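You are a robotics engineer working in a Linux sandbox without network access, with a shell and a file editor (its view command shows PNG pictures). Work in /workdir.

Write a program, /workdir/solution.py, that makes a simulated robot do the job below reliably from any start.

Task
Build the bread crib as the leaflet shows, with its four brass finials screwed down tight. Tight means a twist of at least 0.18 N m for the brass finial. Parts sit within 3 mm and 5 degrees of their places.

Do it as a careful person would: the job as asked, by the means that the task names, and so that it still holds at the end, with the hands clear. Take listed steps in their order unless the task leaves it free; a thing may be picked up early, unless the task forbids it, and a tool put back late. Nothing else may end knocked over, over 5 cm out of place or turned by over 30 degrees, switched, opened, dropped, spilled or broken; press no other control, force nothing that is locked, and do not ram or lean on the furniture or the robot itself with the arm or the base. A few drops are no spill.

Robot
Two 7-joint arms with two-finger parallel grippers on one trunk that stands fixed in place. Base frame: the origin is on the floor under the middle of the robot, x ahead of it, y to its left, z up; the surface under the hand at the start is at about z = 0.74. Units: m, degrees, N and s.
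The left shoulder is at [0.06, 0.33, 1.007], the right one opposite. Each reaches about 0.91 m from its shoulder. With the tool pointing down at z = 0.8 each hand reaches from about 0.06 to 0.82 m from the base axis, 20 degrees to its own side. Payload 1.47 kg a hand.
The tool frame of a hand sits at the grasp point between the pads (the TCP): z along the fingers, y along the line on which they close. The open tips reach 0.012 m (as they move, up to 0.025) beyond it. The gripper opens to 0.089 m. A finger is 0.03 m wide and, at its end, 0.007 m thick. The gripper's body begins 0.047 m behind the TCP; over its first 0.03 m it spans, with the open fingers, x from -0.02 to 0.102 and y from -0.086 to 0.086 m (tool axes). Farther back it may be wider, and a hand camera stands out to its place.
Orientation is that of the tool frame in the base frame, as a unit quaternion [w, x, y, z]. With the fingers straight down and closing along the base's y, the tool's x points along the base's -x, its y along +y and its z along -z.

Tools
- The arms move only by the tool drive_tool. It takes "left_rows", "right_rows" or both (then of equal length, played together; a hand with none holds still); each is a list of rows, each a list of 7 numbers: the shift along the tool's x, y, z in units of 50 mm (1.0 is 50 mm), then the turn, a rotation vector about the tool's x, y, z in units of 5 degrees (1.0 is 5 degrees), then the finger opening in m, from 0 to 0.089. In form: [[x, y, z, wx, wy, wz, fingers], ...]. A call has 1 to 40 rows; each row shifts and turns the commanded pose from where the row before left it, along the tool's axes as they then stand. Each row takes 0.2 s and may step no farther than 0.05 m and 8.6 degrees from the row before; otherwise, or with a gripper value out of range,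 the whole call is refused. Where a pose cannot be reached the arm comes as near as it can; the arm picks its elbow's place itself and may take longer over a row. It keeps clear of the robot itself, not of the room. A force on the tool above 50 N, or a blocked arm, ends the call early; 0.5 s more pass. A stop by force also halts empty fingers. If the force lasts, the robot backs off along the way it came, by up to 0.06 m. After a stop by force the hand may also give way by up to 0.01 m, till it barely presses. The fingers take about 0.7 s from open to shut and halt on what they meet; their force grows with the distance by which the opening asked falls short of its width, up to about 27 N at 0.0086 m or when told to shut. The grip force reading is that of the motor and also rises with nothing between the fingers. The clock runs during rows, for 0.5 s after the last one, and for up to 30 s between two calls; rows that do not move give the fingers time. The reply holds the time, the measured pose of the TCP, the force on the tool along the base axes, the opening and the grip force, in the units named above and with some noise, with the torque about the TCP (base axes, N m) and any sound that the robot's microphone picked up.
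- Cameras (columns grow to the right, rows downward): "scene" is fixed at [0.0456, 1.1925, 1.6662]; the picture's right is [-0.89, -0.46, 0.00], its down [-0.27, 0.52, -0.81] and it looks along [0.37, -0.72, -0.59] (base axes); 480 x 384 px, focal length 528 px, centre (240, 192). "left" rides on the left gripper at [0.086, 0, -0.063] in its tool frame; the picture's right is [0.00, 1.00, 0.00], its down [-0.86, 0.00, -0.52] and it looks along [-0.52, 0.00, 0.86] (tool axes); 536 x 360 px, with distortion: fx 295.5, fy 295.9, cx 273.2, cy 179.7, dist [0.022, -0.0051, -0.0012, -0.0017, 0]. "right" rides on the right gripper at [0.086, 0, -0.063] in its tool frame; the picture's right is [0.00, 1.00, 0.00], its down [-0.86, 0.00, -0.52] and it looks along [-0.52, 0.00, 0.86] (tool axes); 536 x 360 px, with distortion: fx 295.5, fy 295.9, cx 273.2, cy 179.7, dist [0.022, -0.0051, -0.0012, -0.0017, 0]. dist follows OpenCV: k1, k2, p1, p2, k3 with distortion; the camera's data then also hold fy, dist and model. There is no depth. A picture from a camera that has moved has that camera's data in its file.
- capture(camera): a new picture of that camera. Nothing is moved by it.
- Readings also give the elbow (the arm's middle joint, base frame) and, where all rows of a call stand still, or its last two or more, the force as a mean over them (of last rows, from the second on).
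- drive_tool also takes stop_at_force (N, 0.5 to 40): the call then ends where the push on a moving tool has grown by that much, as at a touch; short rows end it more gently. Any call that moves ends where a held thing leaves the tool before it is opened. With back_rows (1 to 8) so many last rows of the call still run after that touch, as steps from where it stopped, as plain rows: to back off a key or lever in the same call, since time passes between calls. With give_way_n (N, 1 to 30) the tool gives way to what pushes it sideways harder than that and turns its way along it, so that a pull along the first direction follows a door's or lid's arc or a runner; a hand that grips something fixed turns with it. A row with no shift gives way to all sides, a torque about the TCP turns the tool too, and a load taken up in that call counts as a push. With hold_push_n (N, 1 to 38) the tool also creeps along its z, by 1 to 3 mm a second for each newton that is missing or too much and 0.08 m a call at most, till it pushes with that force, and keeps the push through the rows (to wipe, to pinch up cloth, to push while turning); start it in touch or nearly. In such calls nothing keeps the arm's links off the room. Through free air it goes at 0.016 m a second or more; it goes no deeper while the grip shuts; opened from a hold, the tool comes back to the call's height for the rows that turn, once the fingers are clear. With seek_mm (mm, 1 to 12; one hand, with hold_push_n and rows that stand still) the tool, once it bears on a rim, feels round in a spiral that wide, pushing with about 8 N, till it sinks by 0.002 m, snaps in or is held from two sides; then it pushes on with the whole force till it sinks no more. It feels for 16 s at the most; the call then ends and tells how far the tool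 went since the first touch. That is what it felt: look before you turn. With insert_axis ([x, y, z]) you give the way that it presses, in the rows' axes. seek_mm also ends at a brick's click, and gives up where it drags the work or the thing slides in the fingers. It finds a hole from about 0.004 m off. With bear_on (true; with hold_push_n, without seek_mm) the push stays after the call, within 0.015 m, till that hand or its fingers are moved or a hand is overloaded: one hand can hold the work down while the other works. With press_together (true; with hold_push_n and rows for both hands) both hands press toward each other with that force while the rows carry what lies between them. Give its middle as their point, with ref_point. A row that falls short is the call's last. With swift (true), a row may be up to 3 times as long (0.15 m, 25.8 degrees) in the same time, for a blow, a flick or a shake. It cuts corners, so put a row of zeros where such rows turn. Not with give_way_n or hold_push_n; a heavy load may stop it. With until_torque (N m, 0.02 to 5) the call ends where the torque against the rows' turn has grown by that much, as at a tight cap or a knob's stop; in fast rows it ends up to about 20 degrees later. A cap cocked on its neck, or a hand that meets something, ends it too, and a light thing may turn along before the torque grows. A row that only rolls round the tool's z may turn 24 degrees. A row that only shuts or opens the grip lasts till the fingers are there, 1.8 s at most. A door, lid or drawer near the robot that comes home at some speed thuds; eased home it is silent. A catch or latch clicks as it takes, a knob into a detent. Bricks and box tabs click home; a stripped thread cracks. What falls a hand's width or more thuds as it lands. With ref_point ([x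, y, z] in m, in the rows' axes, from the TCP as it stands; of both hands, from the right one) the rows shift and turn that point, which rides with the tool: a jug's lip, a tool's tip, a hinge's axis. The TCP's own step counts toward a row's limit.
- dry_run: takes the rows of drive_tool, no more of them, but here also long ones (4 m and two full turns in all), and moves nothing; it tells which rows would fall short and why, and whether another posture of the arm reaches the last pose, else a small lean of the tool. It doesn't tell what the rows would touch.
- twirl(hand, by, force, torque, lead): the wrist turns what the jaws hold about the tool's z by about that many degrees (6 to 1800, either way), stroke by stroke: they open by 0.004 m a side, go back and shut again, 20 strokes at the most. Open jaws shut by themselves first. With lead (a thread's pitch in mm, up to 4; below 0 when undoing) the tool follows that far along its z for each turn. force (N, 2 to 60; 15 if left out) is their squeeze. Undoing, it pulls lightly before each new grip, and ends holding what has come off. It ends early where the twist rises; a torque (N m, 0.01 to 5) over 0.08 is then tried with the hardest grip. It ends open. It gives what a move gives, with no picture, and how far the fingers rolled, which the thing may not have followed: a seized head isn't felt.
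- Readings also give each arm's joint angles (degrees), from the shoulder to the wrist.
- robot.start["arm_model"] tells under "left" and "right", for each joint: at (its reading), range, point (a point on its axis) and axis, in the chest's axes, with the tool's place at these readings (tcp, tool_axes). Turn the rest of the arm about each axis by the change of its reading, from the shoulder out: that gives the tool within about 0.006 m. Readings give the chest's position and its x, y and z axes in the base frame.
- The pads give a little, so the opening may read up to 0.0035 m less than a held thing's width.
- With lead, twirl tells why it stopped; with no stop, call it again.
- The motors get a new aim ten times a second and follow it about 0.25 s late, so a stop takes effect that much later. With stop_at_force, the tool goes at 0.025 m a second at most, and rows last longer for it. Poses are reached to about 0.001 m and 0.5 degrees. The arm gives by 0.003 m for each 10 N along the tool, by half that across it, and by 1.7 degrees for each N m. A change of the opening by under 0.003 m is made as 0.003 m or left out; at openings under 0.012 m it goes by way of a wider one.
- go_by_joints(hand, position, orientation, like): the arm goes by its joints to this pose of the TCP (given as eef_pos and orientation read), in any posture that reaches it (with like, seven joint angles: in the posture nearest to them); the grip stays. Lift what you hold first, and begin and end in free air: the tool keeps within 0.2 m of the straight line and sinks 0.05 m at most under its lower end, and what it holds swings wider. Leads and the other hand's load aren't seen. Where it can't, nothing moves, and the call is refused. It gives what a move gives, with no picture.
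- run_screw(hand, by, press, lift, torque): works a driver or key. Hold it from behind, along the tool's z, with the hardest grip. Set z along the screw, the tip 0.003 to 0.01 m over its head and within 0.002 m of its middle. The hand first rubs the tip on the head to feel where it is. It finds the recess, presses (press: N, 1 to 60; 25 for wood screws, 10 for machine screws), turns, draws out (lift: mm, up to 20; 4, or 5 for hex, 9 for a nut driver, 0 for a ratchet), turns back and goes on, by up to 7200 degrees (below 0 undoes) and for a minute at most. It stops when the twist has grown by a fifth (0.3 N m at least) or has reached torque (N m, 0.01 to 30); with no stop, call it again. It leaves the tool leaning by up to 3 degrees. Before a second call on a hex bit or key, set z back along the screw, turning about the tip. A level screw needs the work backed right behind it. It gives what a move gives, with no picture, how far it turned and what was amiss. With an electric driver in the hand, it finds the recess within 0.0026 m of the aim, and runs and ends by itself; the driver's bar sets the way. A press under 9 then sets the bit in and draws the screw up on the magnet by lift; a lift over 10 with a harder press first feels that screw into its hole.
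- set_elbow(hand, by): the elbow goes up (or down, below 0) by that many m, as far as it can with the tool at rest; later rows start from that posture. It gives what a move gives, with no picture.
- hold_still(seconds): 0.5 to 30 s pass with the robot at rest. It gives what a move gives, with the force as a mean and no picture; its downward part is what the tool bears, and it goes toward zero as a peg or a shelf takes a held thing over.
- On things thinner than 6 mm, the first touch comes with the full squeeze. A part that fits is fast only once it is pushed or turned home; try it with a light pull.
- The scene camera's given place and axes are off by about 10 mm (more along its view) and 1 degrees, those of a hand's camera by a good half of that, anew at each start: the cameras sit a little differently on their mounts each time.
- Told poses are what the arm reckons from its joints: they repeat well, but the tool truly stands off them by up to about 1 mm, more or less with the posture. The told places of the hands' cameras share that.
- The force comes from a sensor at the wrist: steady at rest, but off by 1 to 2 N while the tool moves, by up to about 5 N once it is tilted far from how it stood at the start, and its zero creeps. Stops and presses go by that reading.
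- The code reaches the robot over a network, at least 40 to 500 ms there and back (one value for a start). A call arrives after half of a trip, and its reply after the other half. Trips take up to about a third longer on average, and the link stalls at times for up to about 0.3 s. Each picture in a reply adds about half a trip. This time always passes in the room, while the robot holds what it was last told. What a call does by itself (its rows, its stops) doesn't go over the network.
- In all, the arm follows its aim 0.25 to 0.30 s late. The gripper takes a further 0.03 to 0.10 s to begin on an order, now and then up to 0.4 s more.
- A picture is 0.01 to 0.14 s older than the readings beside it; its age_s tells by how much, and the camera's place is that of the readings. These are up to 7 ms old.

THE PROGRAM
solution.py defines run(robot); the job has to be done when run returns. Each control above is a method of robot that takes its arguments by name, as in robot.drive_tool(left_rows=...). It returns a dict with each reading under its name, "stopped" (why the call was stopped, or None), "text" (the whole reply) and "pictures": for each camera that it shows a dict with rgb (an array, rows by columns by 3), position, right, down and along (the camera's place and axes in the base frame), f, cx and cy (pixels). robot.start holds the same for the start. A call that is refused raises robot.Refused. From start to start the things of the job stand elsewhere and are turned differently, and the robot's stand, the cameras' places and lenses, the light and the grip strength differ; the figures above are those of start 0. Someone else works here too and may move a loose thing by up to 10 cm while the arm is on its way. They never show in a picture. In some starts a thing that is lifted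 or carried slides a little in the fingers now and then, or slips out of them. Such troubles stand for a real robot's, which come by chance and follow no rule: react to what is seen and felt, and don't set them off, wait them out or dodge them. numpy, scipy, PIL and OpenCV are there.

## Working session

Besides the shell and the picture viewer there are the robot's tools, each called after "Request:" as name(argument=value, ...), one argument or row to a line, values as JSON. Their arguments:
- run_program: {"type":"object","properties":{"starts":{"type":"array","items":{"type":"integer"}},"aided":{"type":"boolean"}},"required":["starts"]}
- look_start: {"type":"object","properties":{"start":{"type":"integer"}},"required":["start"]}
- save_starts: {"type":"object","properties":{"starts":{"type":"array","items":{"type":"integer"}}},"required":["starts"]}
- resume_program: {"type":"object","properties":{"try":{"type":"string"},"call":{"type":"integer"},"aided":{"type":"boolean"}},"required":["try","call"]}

Start 0 reads:
t: 0.0
left_eef_pos: [0.3925, 0.2454, 1.0813]
left_orientation: [-0.001, 0.0, 1.0, 0.0]
left_force: [0.0, 0.0, 0.0]
left_torque: [0.0, 0.0, 0.0]
left_grip_width: 0.0887
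left_grasp_force: 0.1
left_joint angles: [35.1, -27.5, -15.9, 123.1, -7.3, 83.6, -158.2]
left_elbow: [-0.006, 0.394, 1.2901]
right_eef_pos: [0.4421, -0.137, 1.0428]
right_orientation: [0.0, 0.0, 1.0, 0.001]
right_force: [0.0, 0.0, 0.0]
right_torque: [0.0, 0.0, 0.0]
right_grip_width: 0.0887
right_grasp_force: 0.1
right_joint angles: [55.3, -11.2, -26.0, 115.1, -5.0, 75.0, -148.9]
right_elbow: [0.0732, -0.3521, 1.3039]
chest position: [0.0, -0.0001, 1.0071]
chest axes: [[1.0, 0.0, 0.0], [0.0, 1.0, 0.0], [0.0, 0.0, 1.0]]
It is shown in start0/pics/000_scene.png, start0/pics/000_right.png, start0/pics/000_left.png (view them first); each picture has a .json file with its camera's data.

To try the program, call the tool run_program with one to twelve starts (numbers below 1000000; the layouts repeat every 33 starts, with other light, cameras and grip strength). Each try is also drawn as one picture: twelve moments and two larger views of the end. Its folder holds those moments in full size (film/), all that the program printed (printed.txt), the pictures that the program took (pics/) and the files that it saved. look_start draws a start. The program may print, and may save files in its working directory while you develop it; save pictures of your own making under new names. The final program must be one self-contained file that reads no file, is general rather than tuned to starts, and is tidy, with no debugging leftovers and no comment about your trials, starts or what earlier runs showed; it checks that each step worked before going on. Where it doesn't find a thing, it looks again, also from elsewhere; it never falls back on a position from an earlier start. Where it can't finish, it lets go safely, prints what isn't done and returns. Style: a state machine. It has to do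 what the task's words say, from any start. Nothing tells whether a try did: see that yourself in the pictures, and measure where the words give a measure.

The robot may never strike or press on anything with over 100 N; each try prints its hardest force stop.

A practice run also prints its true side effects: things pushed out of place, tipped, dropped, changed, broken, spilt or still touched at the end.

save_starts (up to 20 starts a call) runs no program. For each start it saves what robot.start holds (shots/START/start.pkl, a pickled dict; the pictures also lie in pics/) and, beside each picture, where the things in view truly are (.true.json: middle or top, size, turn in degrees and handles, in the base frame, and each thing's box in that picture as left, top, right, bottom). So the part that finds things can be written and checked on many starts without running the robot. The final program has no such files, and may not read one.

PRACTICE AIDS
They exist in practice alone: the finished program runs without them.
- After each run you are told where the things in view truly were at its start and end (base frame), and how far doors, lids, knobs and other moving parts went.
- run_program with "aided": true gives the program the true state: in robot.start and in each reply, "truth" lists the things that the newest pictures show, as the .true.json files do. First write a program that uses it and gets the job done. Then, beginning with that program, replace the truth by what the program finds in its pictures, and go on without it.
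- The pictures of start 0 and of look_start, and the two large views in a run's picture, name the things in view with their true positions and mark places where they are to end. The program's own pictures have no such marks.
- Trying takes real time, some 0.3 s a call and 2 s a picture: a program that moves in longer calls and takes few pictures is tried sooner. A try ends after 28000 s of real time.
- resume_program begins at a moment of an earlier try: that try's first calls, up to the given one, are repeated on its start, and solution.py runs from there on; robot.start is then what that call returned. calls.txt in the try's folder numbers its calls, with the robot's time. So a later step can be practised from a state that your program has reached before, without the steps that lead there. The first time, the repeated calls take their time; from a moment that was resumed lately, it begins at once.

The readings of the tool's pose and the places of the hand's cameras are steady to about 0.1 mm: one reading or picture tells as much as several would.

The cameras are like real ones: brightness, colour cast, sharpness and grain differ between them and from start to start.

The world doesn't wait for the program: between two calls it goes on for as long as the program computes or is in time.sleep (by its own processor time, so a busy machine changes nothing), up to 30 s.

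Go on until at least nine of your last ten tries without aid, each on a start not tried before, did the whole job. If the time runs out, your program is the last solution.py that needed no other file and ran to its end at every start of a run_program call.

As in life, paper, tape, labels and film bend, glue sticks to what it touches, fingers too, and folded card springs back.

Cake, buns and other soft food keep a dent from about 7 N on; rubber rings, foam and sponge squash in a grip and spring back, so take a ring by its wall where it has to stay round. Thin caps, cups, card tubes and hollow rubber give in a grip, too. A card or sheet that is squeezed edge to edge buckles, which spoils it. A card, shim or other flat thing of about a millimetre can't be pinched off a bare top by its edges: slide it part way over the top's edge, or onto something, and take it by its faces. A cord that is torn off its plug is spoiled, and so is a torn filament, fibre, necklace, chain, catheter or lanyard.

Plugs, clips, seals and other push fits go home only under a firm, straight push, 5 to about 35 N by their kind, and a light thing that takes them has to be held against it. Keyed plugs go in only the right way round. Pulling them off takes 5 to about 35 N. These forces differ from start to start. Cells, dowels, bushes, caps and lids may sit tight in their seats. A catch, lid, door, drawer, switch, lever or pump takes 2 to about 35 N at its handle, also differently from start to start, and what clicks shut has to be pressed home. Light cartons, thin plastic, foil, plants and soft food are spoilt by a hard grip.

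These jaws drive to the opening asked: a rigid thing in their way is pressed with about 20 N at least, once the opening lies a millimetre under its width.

```bash
cd /workdir; ls -laR . | head -50; for f in start0/pics/*.json; do echo $f; cat $f; echo; done; nproc; free -g; python3 -V; pip list 2>/dev/null
```

```text
.:
total 16
drwxr-xr-x  4 agent agent 4096 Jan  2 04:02 .
drwxr-xr-x 22 root  root  4096 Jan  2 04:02 ..
drwxr-xr-x  2 agent agent 4096 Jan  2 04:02 pics
drwxr-xr-x  3 agent agent 4096 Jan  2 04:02 start0

./pics:
total 8
drwxr-xr-x 2 agent agent 4096 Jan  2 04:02 .
drwxr-xr-x 4 agent agent 4096 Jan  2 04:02 ..

./start0:
total 12
drwxr-xr-x 3 agent agent 4096 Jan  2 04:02 .
drwxr-xr-x 4 agent agent 4096 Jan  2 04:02 ..
drwxr-xr-x 2 agent agent 4096 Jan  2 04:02 pics

./start0/pics:
total 796
drwxr-xr-x 2 agent agent   4096 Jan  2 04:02 .
drwxr-xr-x 3 agent agent   4096 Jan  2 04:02 ..
-rw-r--r-- 1 agent agent    276 Jan  1  1970 000_left.json
-rw-r--r-- 1 agent agent 269507 Jan  1  1970 000_left.png
-rw-r--r-- 1 agent agent    276 Jan  1  1970 000_right.json
-rw-r--r-- 1 agent agent 228368 Jan  1  1970 000_right.png
-rw-r--r-- 1 agent agent    199 Jan  1  1970 000_scene.json
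-rw-r--r-- 1 agent agent 291221 Jan  1  1970 000_scene.png
start0/pics/000_left.json
{"position": [0.3064, 0.2448, 1.1452], "right": [0.0008, 1.0, -0.0007], "down": [0.8563, -0.0004, 0.5164], "along": [0.5164, -0.0011, -0.8563], "f": 295.5, "cx": 273.2, "cy": 179.7, "fy": 295.9, "dist": [0.022, -0.0051, -0.0012, -0.0017, 0], "model": "radial", "age_s": 0.129}
start0/pics/000_right.json
{"position": [0.3564, -0.1376, 1.1064], "right": [0.0012, 1.0, 0.0001], "down": [0.8557, -0.0011, 0.5175], "along": [0.5175, -0.0005, -0.8557], "f": 295.5, "cx": 273.2, "cy": 179.7, "fy": 295.9, "dist": [0.022, -0.0051, -0.0012, -0.0017, 0], "model": "radial", "age_s": 0.135}
start0/pics/000_scene.json
{"position": [0.0456, 1.1925, 1.6662], "right": [-0.8893, -0.4573, 0.0], "down": [-0.2677, 0.5207, -0.8107], "along": [0.3707, -0.7209, -0.5855], "f": 527.5, "cx": 240.0, "cy": 192.0, "age_s": 0.133}
2
               total        used        free      shared  buff/cache   available
Mem:               3           0           3           0           0           3
Swap:              0           0           0
Python 3.13.15
```

View /workdir/start0/pics/000_scene.png

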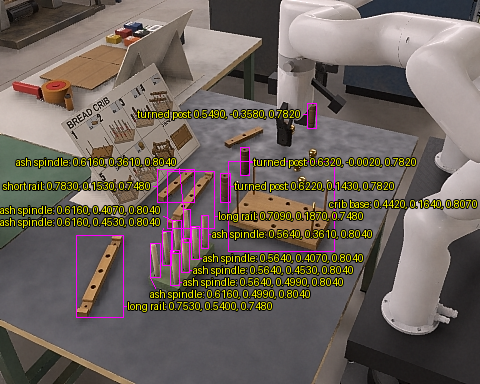

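View /workdir/start0/pics/000_right.png

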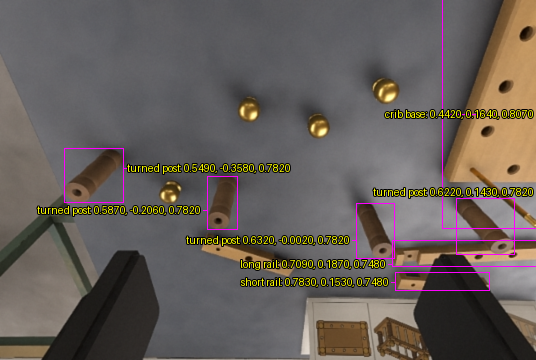

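View /workdir/start0/pics/000_left.png

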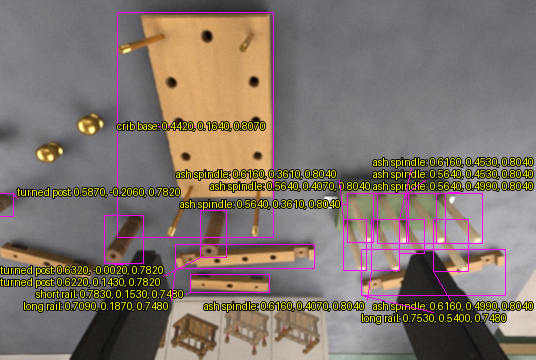

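Request:
save_starts(
  starts=[0,1,2,3,4,5,6,7,8,9,10,11,12,13,14,15,16,17,18,19],
)

```text
shots/0: start.pkl, pics/000_scene.true.json, pics/000_right.true.json, pics/000_left.true.json
shots/1: start.pkl, pics/000_scene.true.json, pics/000_right.true.json, pics/000_left.true.json
shots/2: start.pkl, pics/000_scene.true.json, pics/000_right.true.json, pics/000_left.true.json
shots/3: start.pkl, pics/000_scene.true.json, pics/000_right.true.json, pics/000_left.true.json
shots/4: start.pkl, pics/000_scene.true.json, pics/000_right.true.json, pics/000_left.true.json
shots/5: start.pkl, pics/000_scene.true.json, pics/000_right.true.json, pics/000_left.true.json
shots/6: start.pkl, pics/000_scene.true.json, pics/000_right.true.json, pics/000_left.true.json
shots/7: start.pkl, pics/000_scene.true.json, pics/000_right.true.json, pics/000_left.true.json
shots/8: start.pkl, pics/000_scene.true.json, pics/000_right.true.json, pics/000_left.true.json
shots/9: start.pkl, pics/000_scene.true.json, pics/000_right.true.json, pics/000_left.true.json
shots/10: start.pkl, pics/000_scene.true.json, pics/000_right.true.json, pics/000_left.true.json
shots/11: start.pkl, pics/000_scene.true.json, pics/000_right.true.json, pics/000_left.true.json
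shots/12: start.pkl, pics/000_scene.true.json, pics/000_right.true.json, pics/000_left.true.json
shots/13: start.pkl, pics/000_scene.true.json, pics/000_right.true.json, pics/000_left.true.json
shots/14: start.pkl, pics/000_scene.true.json, pics/000_right.true.json, pics/000_left.true.json
shots/15: start.pkl, pics/000_scene.true.json, pics/000_right.true.json, pics/000_left.true.json
shots/16: start.pkl, pics/000_scene.true.json, pics/000_right.true.json, pics/000_left.true.json
shots/17: start.pkl, pics/000_scene.true.json, pics/000_right.true.json, pics/000_left.true.json
shots/18: start.pkl, pics/000_scene.true.json, pics/000_right.true.json, pics/000_left.true.json
shots/19: start.pkl, pics/000_scene.true.json, pics/000_right.true.json, pics/000_left.true.json
```

```bash
cd /workdir; python3 -c "
import numpy, scipy, cv2, PIL
print(numpy.__version__, scipy.__version__, cv2.__version__, PIL.__version__)
"; python3 -c "import matplotlib; print(matplotlib.__version__)"; python3 -c "import skimage"; python3 -c "import sklearn"; python3 -c "import numba"; which gcc g++ cc; df -h .
```

```text
2.3.5 1.16.1 4.12.0 12.3.0
Filesystem      Size  Used Avail Use% Mounted on
/dev/vda        252G  1.4G   80G   2% /Traceback (most recent call last):
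  File "<string>", line 1, in <module>
    import matplotlib; print(matplotlib.__version__)
    ^^^^^^^^^^^^^^^^^
ModuleNotFoundError: No module named 'matplotlib'
Traceback (most recent call last):
  File "<string>", line 1, in <module>
    import skimage
ModuleNotFoundError: No module named 'skimage'
Traceback (most recent call last):
  File "<string>", line 1, in <module>
    import sklearn
ModuleNotFoundError: No module named 'sklearn'
Traceback (most recent call last):
  File "<string>", line 1, in <module>
    import numba
ModuleNotFoundError: No module named 'numba'
which: no gcc in (/usr/local/sbin:/usr/local/bin:/usr/sbin:/usr/bin:/sbin:/bin)
which: no g++ in (/usr/local/sbin:/usr/local/bin:/usr/sbin:/usr/bin:/sbin:/bin)
which: no cc in (/usr/local/sbin:/usr/local/bin:/usr/sbin:/usr/bin:/sbin:/bin)
```

```bash
cd /workdir; ls -R shots/0; for f in shots/0/pics/*.true.json; do echo $f; cat $f; echo; done; python3 -c "
import pickle
s=pickle.load(open('shots/0/start.pkl','rb'))
for k,v in s.items():
    if k=='pictures':
        for c,p in v.items():
            print(c,{a:(b if a!='rgb' else b.shape) for a,b in p.items()})
    else: print(k,repr(v))
"
```

```text
shots/0:
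pics
start.pkl

shots/0/pics:
000_left.json
000_left.png
000_left.true.json
000_right.json
000_right.png
000_right.true.json
000_scene.json
000_scene.png
000_scene.true.json
shots/0/pics/000_left.true.json
{"time_s": 0.0, "things": [{"name": "crib base", "centre": [0.442, 0.164, 0.807], "size": [0.25, 0.146, 0.135], "yaw": -179.0, "tilt": 0, "foot_top_z": [0.74, 0.875], "box": [117, 12, 273, 237]}, {"name": "ash spindle", "centre": [0.564, 0.499, 0.804], "size": [0.012, 0.012, 0.118], "yaw": -90.0, "tilt": 0, "foot_top_z": [0.745, 0.863], "box": [436, 193, 482, 243]}, {"name": "ash spindle", "centre": [0.564, 0.453, 0.804], "size": [0.012, 0.012, 0.118], "yaw": -90.0, "tilt": 0, "foot_top_z": [0.745, 0.863], "box": [406, 193, 445, 243]}, {"name": "ash spindle", "centre": [0.564, 0.407, 0.804], "size": [0.012, 0.012, 0.118], "yaw": -90.0, "tilt": 0, "foot_top_z": [0.745, 0.863], "box": [377, 193, 408, 243]}, {"name": "ash spindle", "centre": [0.564, 0.361, 0.804], "size": [0.012, 0.012, 0.118], "yaw": -90.0, "tilt": 0, "foot_top_z": [0.745, 0.863], "box": [347, 193, 373, 242]}, {"name": "ash spindle", "centre": [0.616, 0.499, 0.804], "size": [0.012, 0.012, 0.118], "yaw": -90.0, "tilt": 0, "foot_top_z": [0.745, 0.863], "box": [433, 219, 468, 271]}, {"name": "ash spindle", "centre": [0.616, 0.453, 0.804], "size": [0.012, 0.012, 0.118], "yaw": -90.0, "tilt": 0, "foot_top_z": [0.745, 0.863], "box": [399, 219, 424, 253]}, {"name": "ash spindle", "centre": [0.616, 0.407, 0.804], "size": [0.012, 0.012, 0.118], "yaw": -90.0, "tilt": 0, "foot_top_z": [0.745, 0.863], "box": [371, 219, 399, 270]}, {"name": "ash spindle", "centre": [0.616, 0.361, 0.804], "size": [0.012, 0.012, 0.118], "yaw": -90.0, "tilt": 0, "foot_top_z": [0.745, 0.863], "box": [343, 219, 366, 270]}, {"name": "turned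 post", "centre": [0.587, -0.206, 0.782], "size": [0.026, 0.026, 0.084], "yaw": -158.0, "tilt": 0, "foot_top_z": [0.74, 0.824], "box": [-3, 193, 13, 216]}, {"name": "turned post", "centre": [0.632, -0.002, 0.782], "size": [0.026, 0.026, 0.084], "yaw": 61.0, "tilt": 0, "foot_top_z": [0.74, 0.824], "box": [104, 215, 143, 263]}, {"name": "turned post", "centre": [0.549, -0.358, 0.782], "size": [0.026, 0.026, 0.084], "yaw": -52.0, "tilt": 0, "foot_top_z": [0.74, 0.824]}, {"name": "turned post", "centre": [0.622, 0.143, 0.782], "size": [0.026, 0.026, 0.084], "yaw": 107.0, "tilt": 0, "foot_top_z": [0.74, 0.824], "box": [200, 210, 226, 257]}, {"name": "long rail", "centre": [0.753, 0.54, 0.748], "size": [0.256, 0.024, 0.016], "yaw": 109.0, "tilt": 0, "foot_top_z": [0.74, 0.756], "box": [361, 249, 505, 295]}, {"name": "short rail", "centre": [0.783, 0.153, 0.748], "size": [0.152, 0.024, 0.016], "yaw": 86.0, "tilt": 0, "foot_top_z": [0.74, 0.756], "box": [190, 274, 269, 292]}, {"name": "long rail", "centre": [0.709, 0.187, 0.748], "size": [0.256, 0.024, 0.016], "yaw": -85.0, "tilt": 0, "foot_top_z": [0.74, 0.756], "box": [175, 244, 314, 268]}]}
shots/0/pics/000_right.true.json
{"time_s": 0.0, "things": [{"name": "crib base", "centre": [0.442, 0.164, 0.807], "size": [0.25, 0.146, 0.135], "yaw": -179.0, "tilt": 0, "foot_top_z": [0.74, 0.875], "box": [442, -5, 548, 228]}, {"name": "ash spindle", "centre": [0.564, 0.499, 0.804], "size": [0.012, 0.012, 0.118], "yaw": -90.0, "tilt": 0, "foot_top_z": [0.745, 0.863]}, {"name": "ash spindle", "centre": [0.564, 0.453, 0.804], "size": [0.012, 0.012, 0.118], "yaw": -90.0, "tilt": 0, "foot_top_z": [0.745, 0.863]}, {"name": "ash spindle", "centre": [0.564, 0.407, 0.804], "size": [0.012, 0.012, 0.118], "yaw": -90.0, "tilt": 0, "foot_top_z": [0.745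, 0.863]}, {"name": "ash spindle", "centre": [0.564, 0.361, 0.804], "size": [0.012, 0.012, 0.118], "yaw": -90.0, "tilt": 0, "foot_top_z": [0.745, 0.863]}, {"name": "ash spindle", "centre": [0.616, 0.499, 0.804], "size": [0.012, 0.012, 0.118], "yaw": -90.0, "tilt": 0, "foot_top_z": [0.745, 0.863]}, {"name": "ash spindle", "centre": [0.616, 0.453, 0.804], "size": [0.012, 0.012, 0.118], "yaw": -90.0, "tilt": 0, "foot_top_z": [0.745, 0.863]}, {"name": "ash spindle", "centre": [0.616, 0.407, 0.804], "size": [0.012, 0.012, 0.118], "yaw": -90.0, "tilt": 0, "foot_top_z": [0.745, 0.863]}, {"name": "ash spindle", "centre": [0.616, 0.361, 0.804], "size": [0.012, 0.012, 0.118], "yaw": -90.0, "tilt": 0, "foot_top_z": [0.745, 0.863]}, {"name": "turned post", "centre": [0.587, -0.206, 0.782], "size": [0.026, 0.026, 0.084], "yaw": -158.0, "tilt": 0, "foot_top_z": [0.74, 0.824], "box": [207, 176, 237, 229]}, {"name": "turned post", "centre": [0.632, -0.002, 0.782], "size": [0.026, 0.026, 0.084], "yaw": 61.0, "tilt": 0, "foot_top_z": [0.74, 0.824], "box": [356, 203, 394, 258]}, {"name": "turned post", "centre": [0.549, -0.358, 0.782], "size": [0.026, 0.026, 0.084], "yaw": -52.0, "tilt": 0, "foot_top_z": [0.74, 0.824], "box": [64, 148, 123, 202]}, {"name": "turned post", "centre": [0.622, 0.143, 0.782], "size": [0.026, 0.026, 0.084], "yaw": 107.0, "tilt": 0, "foot_top_z": [0.74, 0.824], "box": [456, 198, 514, 254]}, {"name": "long rail", "centre": [0.753, 0.54, 0.748], "size": [0.256, 0.024, 0.016], "yaw": 109.0, "tilt": 0, "foot_top_z": [0.74, 0.756]}, {"name": "short rail", "centre": [0.783, 0.153, 0.748], "size": [0.152, 0.024, 0.016], "yaw": 86.0, "tilt": 0, "foot_top_z": [0.74, 0.756], "box": [395, 272, 489, 290]}, {"name": "long rail", "centre": [0.709, 0.187, 0.748], "size": [0.256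, 0.024, 0.016], "yaw": -85.0, "tilt": 0, "foot_top_z": [0.74, 0.756], "box": [392, 240, 547, 266]}]}
shots/0/pics/000_scene.true.json
{"time_s": 0.0, "things": [{"name": "crib base", "centre": [0.442, 0.164, 0.807], "size": [0.25, 0.146, 0.135], "yaw": -179.0, "tilt": 0, "foot_top_z": [0.74, 0.875], "box": [228, 161, 334, 251]}, {"name": "ash spindle", "centre": [0.564, 0.499, 0.804], "size": [0.012, 0.012, 0.118], "yaw": -90.0, "tilt": 0, "foot_top_z": [0.745, 0.863], "box": [170, 250, 179, 285]}, {"name": "ash spindle", "centre": [0.564, 0.453, 0.804], "size": [0.012, 0.012, 0.118], "yaw": -90.0, "tilt": 0, "foot_top_z": [0.745, 0.863], "box": [181, 238, 189, 272]}, {"name": "ash spindle", "centre": [0.564, 0.407, 0.804], "size": [0.012, 0.012, 0.118], "yaw": -90.0, "tilt": 0, "foot_top_z": [0.745, 0.863], "box": [191, 226, 199, 259]}, {"name": "ash spindle", "centre": [0.564, 0.361, 0.804], "size": [0.012, 0.012, 0.118], "yaw": -90.0, "tilt": 0, "foot_top_z": [0.745, 0.863], "box": [201, 215, 208, 248]}, {"name": "ash spindle", "centre": [0.616, 0.499, 0.804], "size": [0.012, 0.012, 0.118], "yaw": -90.0, "tilt": 0, "foot_top_z": [0.745, 0.863], "box": [150, 243, 160, 277]}, {"name": "ash spindle", "centre": [0.616, 0.453, 0.804], "size": [0.012, 0.012, 0.118], "yaw": -90.0, "tilt": 0, "foot_top_z": [0.745, 0.863], "box": [162, 231, 171, 265]}, {"name": "ash spindle", "centre": [0.616, 0.407, 0.804], "size": [0.012, 0.012, 0.118], "yaw": -90.0, "tilt": 0, "foot_top_z": [0.745, 0.863], "box": [172, 220, 181, 253]}, {"name": "ash spindle", "centre": [0.616, 0.361, 0.804], "size": [0.012, 0.012, 0.118], "yaw": -90.0, "tilt": 0, "foot_top_z": [0.745, 0.863], "box": [183, 209, 190, 242]}, {"name": "turned post", "centre": [0.587, -0.206, 0.782], "size": [0.026, 0.026, 0.084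], "yaw": -158.0, "tilt": 0, "foot_top_z": [0.74, 0.824]}, {"name": "turned post", "centre": [0.632, -0.002, 0.782], "size": [0.026, 0.026, 0.084], "yaw": 61.0, "tilt": 0, "foot_top_z": [0.74, 0.824], "box": [240, 147, 249, 175]}, {"name": "turned post", "centre": [0.549, -0.358, 0.782], "size": [0.026, 0.026, 0.084], "yaw": -52.0, "tilt": 0, "foot_top_z": [0.74, 0.824], "box": [307, 103, 316, 128]}, {"name": "turned post", "centre": [0.622, 0.143, 0.782], "size": [0.026, 0.026, 0.084], "yaw": 107.0, "tilt": 0, "foot_top_z": [0.74, 0.824], "box": [220, 173, 230, 202]}, {"name": "long rail", "centre": [0.753, 0.54, 0.748], "size": [0.256, 0.024, 0.016], "yaw": 109.0, "tilt": 0, "foot_top_z": [0.74, 0.756], "box": [76, 235, 123, 317]}, {"name": "short rail", "centre": [0.783, 0.153, 0.748], "size": [0.152, 0.024, 0.016], "yaw": 86.0, "tilt": 0, "foot_top_z": [0.74, 0.756], "box": [157, 169, 194, 202]}, {"name": "long rail", "centre": [0.709, 0.187, 0.748], "size": [0.256, 0.024, 0.016], "yaw": -85.0, "tilt": 0, "foot_top_z": [0.74, 0.756], "box": [167, 171, 214, 228]}]}
stopped None
text 't: 0.0\nleft_eef_pos: [0.3925, 0.2454, 1.0813]\nleft_orientation: [-0.001, 0.0, 1.0, 0.0]\nleft_force: [0.0, 0.0, 0.0]\nleft_torque: [0.0, 0.0, 0.0]\nleft_grip_width: 0.0887\nleft_grasp_force: 0.1\nleft_joint angles: [35.1, -27.5, -15.9, 123.1, -7.3, 83.6, -158.2]\nleft_elbow: [-0.006, 0.394, 1.2901]\nright_eef_pos: [0.4421, -0.137, 1.0428]\nright_orientation: [0.0, 0.0, 1.0, 0.001]\nright_force: [0.0, 0.0, 0.0]\nright_torque: [0.0, 0.0, 0.0]\nright_grip_width: 0.0887\nright_grasp_force: 0.1\nright_joint angles: [55.3, -11.2, -26.0, 115.1, -5.0, 75.0, -148.9]\nright_elbow: [0.0732, -0.3521, 1.3039]\nchest position: [0.0, -0.0001, 1.0071]\nchest axes: [[1.0, 0.0, 0.0], [0.0, 1.0, 0.0], [0.0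, 0.0, 1.0]]'
t 0.0
left_eef_pos [0.3925, 0.2454, 1.0813]
left_orientation [-0.001, 0.0, 1.0, 0.0]
left_force [0.0, 0.0, 0.0]
left_torque [0.0, 0.0, 0.0]
left_grip_width 0.0887
left_grasp_force 0.1
left_joint angles [35.1, -27.5, -15.9, 123.1, -7.3, 83.6, -158.2]
left_elbow [-0.006, 0.394, 1.2901]
right_eef_pos [0.4421, -0.137, 1.0428]
right_orientation [0.0, 0.0, 1.0, 0.001]
right_force [0.0, 0.0, 0.0]
right_torque [0.0, 0.0, 0.0]
right_grip_width 0.0887
right_grasp_force 0.1
right_joint angles [55.3, -11.2, -26.0, 115.1, -5.0, 75.0, -148.9]
right_elbow [0.0732, -0.3521, 1.3039]
chest position [0.0, -0.0001, 1.0071]
chest axes [[1.0, 0.0, 0.0], [0.0, 1.0, 0.0], [0.0, 0.0, 1.0]]
scene {'position': array([0.0456, 1.1925, 1.6662]), 'right': array([-0.8893, -0.4573,  0.    ]), 'down': array([-0.2677,  0.5207, -0.8107]), 'along': array([ 0.3707, -0.7209, -0.5855]), 'f': 527.5, 'cx': 240.0, 'cy': 192.0, 'age_s': 0.133, 'rgb': (384, 480, 3)}
right {'position': array([ 0.3564, -0.1376,  1.1064]), 'right': array([1.2e-03, 1.0e+00, 1.0e-04]), 'down': array([ 0.8557, -0.0011,  0.5175]), 'along': array([ 5.175e-01, -5.000e-04, -8.557e-01]), 'f': 295.5, 'cx': 273.2, 'cy': 179.7, 'fy': 295.9, 'dist': array([ 0.022 , -0.0051, -0.0012, -0.0017,  0.    ]), 'model': 'radial', 'age_s': 0.135, 'rgb': (360, 536, 3)}
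left {'position': array([0.3064, 0.2448, 1.1452]), 'right': array([ 8.e-04,  1.e+00, -7.e-04]), 'down': array([ 8.563e-01, -4.000e-04,  5.164e-01]), 'along': array([ 0.5164, -0.0011, -0.8563]), 'f': 295.5, 'cx': 273.2, 'cy': 179.7, 'fy': 295.9, 'dist': array([ 0.022 , -0.0051, -0.0012, -0.0017,  0.    ]), 'model': 'radial', 'age_s': 0.129, 'rgb': (360, 536, 3)}
arm_model {'left': {'at': [35.1, -27.48, -15.9, 123.07, -7.27, 83.62, -158.24], 'range': [[-175.0, 175.0], [-116.0, 118.0], [-175.0, 175.0], [-3.0, 181.0], [-175.0, 175.0], [-95.0, 178.0], [-175.0, 175.0]], 'point': [[0.06, 0.33, 0.0], [0.06, 0.33, 0.0], [-0.0506, 0.4077, 0.26], [-0.0057, 0.3937, 0.2832], [0.3221, 0.2736, 0.3212], [0.3221, 0.2736, 0.3212], [0.3926, 0.2454, 0.2241]], 'axis': [[0.0, 0.0, -1.0], [0.575, 0.8181, 0.0], [0.3775, -0.2653, -0.8872], [0.3542, 0.9266, -0.1264], [-0.923, 0.3682, 0.1123], [0.3704, 0.9289, -0.0005], [0.0012, 0.0001, 1.0]], 'slides': [False, False, False, False, False, False, False], 'tcp': [0.3924, 0.2454, 0.0743], 'tool_axes': [[-1.0, -0.0003, 0.0012], [-0.0002, 1.0, -0.0001], [-0.0012, -0.0001, -1.0]]}, 'right': {'at': [55.33, -11.18, -25.99, 115.1, -5.0, 75.0, -148.9], 'range': [[-175.0, 175.0], [-116.0, 118.0], [-175.0, 175.0], [-3.0, 181.0], [-175.0, 175.0], [-95.0, 178.0], [-175.0, 175.0]], 'point': [[0.06, -0.33, 0.0], [0.06, -0.33, 0.0], [0.0277, -0.3767, 0.2874], [0.0729, -0.3517, 0.2966], [0.3769, -0.1764, 0.2827], [0.3769, -0.1764, 0.2827], [0.442, -0.1371, 0.1857]], 'axis': [[0.0, 0.0, 1.0], [-0.8225, 0.5688, 0.0], [-0.1103, -0.1595, 0.981], [-0.4948, 0.8648, 0.085], [0.8273, 0.4988, -0.2583], [-0.5161, 0.8565, 0.0007], [0.0001, 0.0009, -1.0]], 'slides': [False, False, False, False, False, False, False], 'tcp': [0.442, -0.137, 0.0359], 'tool_axes': [[-1.0, 0.0005,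 -0.0001], [0.0005, 1.0, 0.0009], [0.0001, 0.0009, -1.0]]}}
```

```bash
cd /workdir; mkdir -p view; python3 -c "
import cv2,numpy as np
for c in ['scene','left','right']:
    im=cv2.imread(f'shots/0/pics/000_{c}.png')
    cv2.imwrite(f'view/{c}.png',cv2.resize(im,None,fx=3,fy=3,interpolation=cv2.INTER_CUBIC))
ims=[cv2.imread(f'shots/{i}/pics/000_scene.png') for i in range(20)]
cv2.imwrite('view/m1.png',np.vstack([np.hstack(ims[r*4:r*4+4]) for r in range(3)]))
cv2.imwrite('view/m2.png',np.vstack([np.hstack(ims[r*4:r*4+4]) for r in range(3,5)]))
"
```

```text
(no output)
```

View /workdir/view/scene.png

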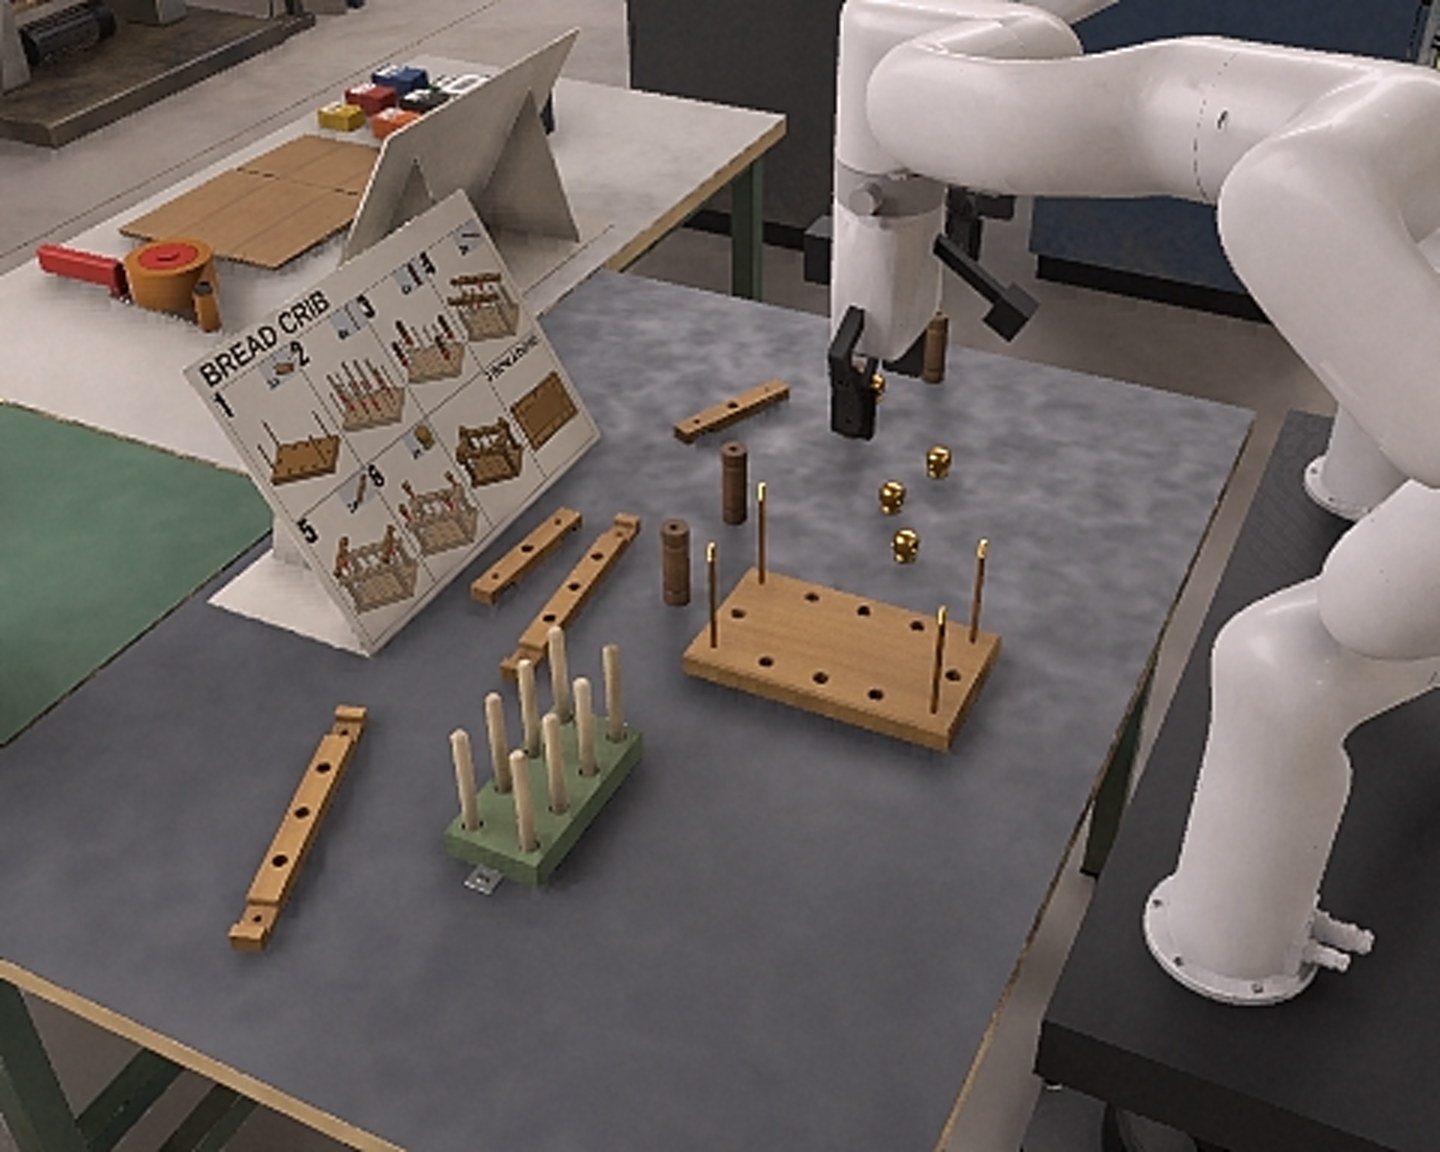

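View /workdir/view/left.png

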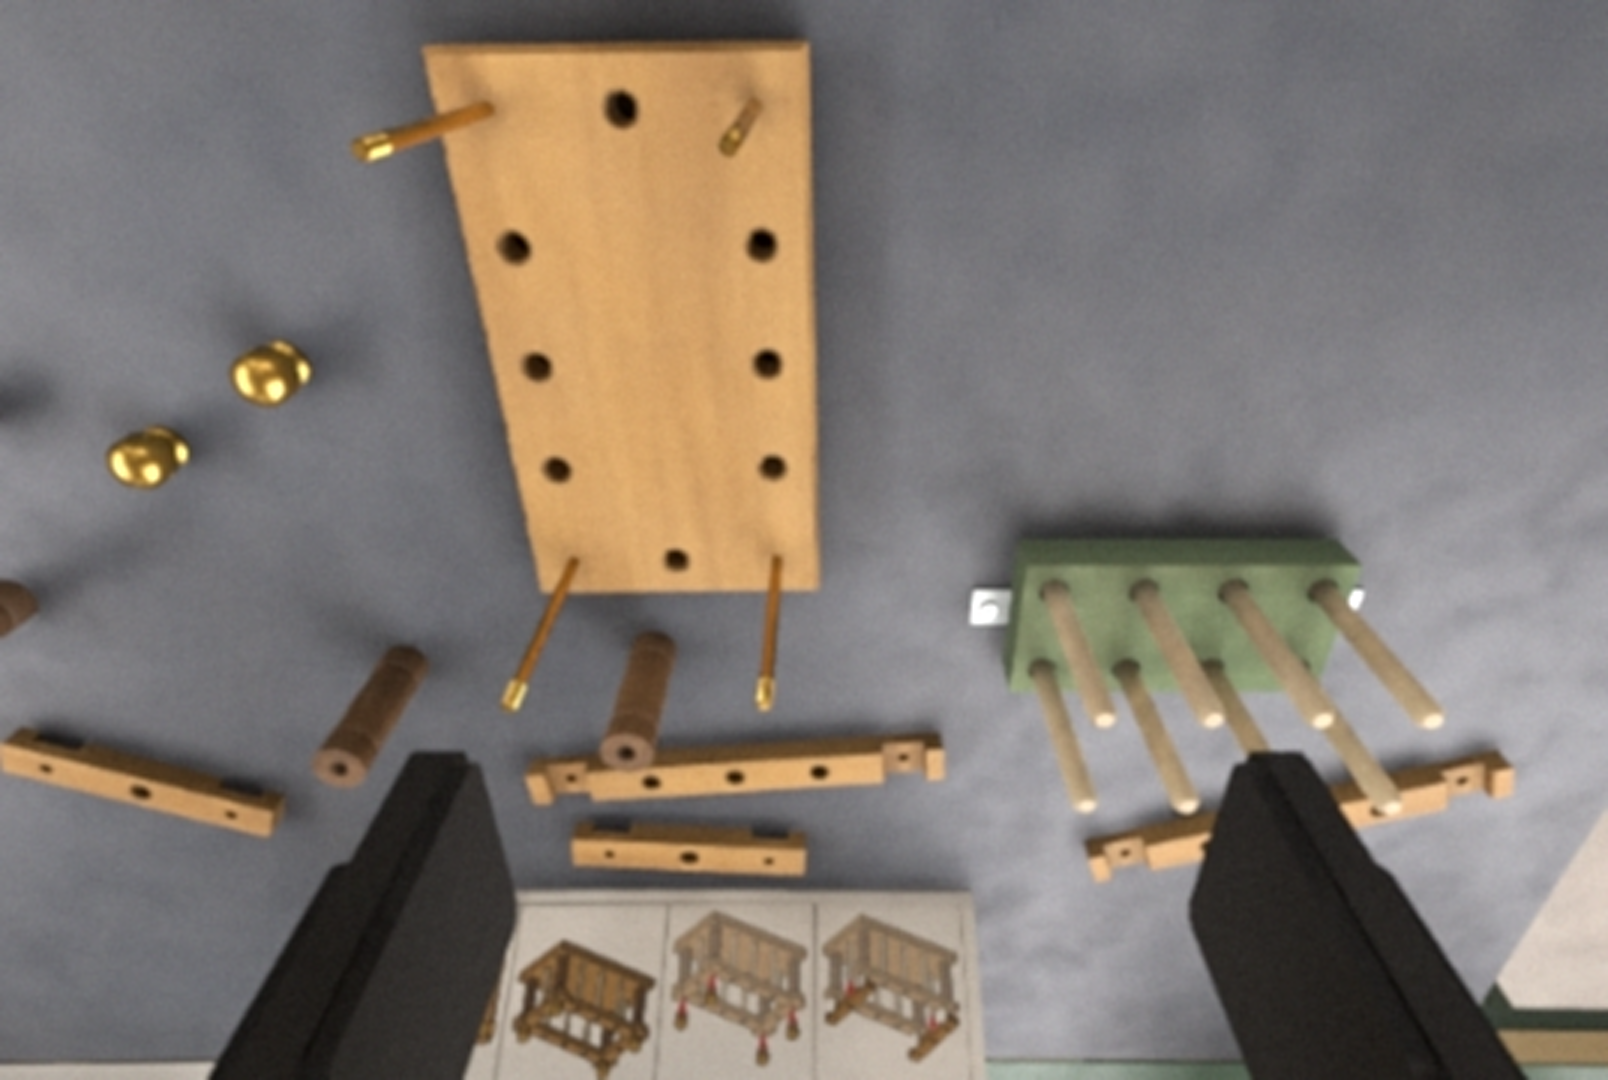

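View /workdir/view/m1.png

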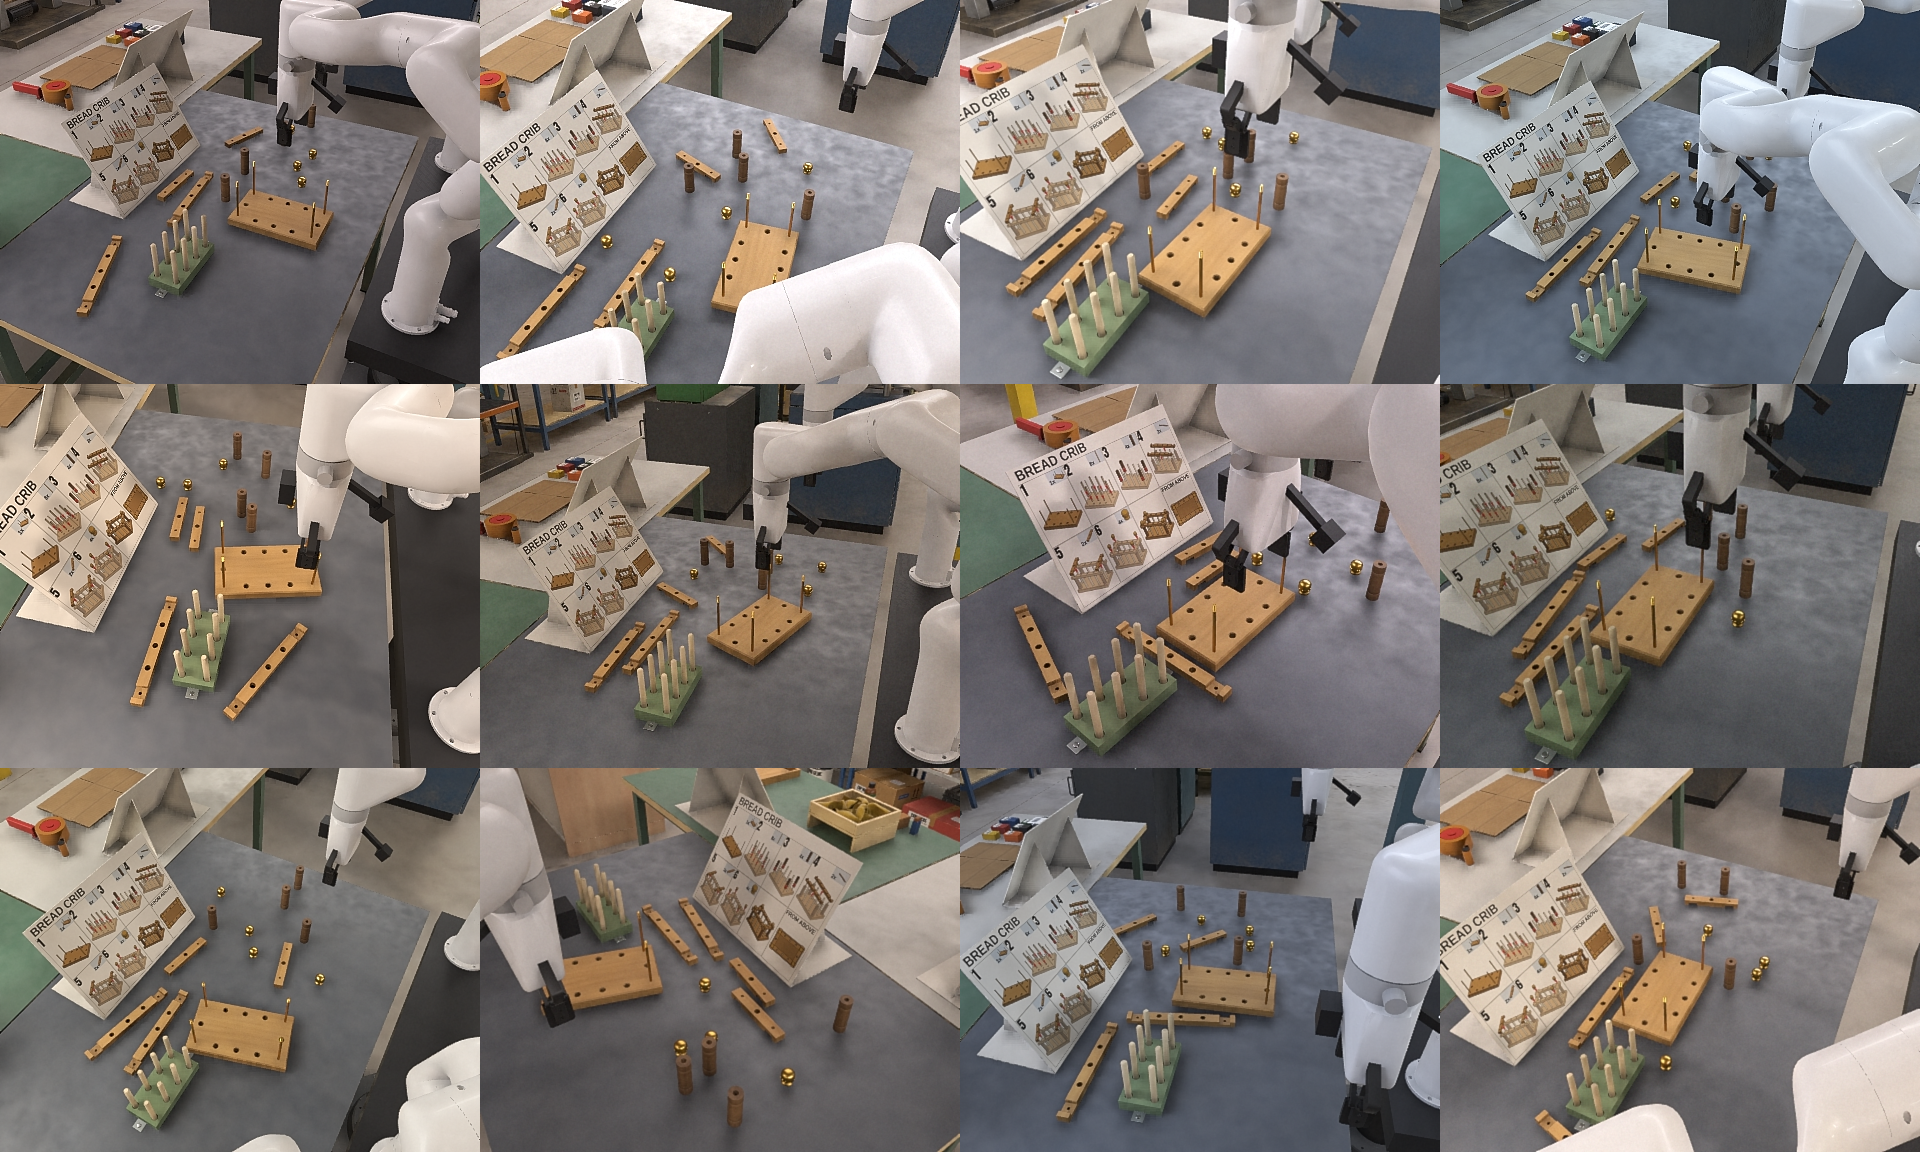

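Request:
save_starts(
  starts=[20,21,22,23,24,25,26,27,28,29,30,31,32],
)

```text
shots/20: start.pkl, pics/000_scene.true.json, pics/000_right.true.json, pics/000_left.true.json
shots/21: start.pkl, pics/000_scene.true.json, pics/000_right.true.json, pics/000_left.true.json
shots/22: start.pkl, pics/000_scene.true.json, pics/000_right.true.json, pics/000_left.true.json
shots/23: start.pkl, pics/000_scene.true.json, pics/000_right.true.json, pics/000_left.true.json
shots/24: start.pkl, pics/000_scene.true.json, pics/000_right.true.json, pics/000_left.true.json
shots/25: start.pkl, pics/000_scene.true.json, pics/000_right.true.json, pics/000_left.true.json
shots/26: start.pkl, pics/000_scene.true.json, pics/000_right.true.json, pics/000_left.true.json
shots/27: start.pkl, pics/000_scene.true.json, pics/000_right.true.json, pics/000_left.true.json
shots/28: start.pkl, pics/000_scene.true.json, pics/000_right.true.json, pics/000_left.true.json
shots/29: start.pkl, pics/000_scene.true.json, pics/000_right.true.json, pics/000_left.true.json
shots/30: start.pkl, pics/000_scene.true.json, pics/000_right.true.json, pics/000_left.true.json
shots/31: start.pkl, pics/000_scene.true.json, pics/000_right.true.json, pics/000_left.true.json
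shots/32: start.pkl, pics/000_scene.true.json, pics/000_right.true.json, pics/000_left.true.json
```

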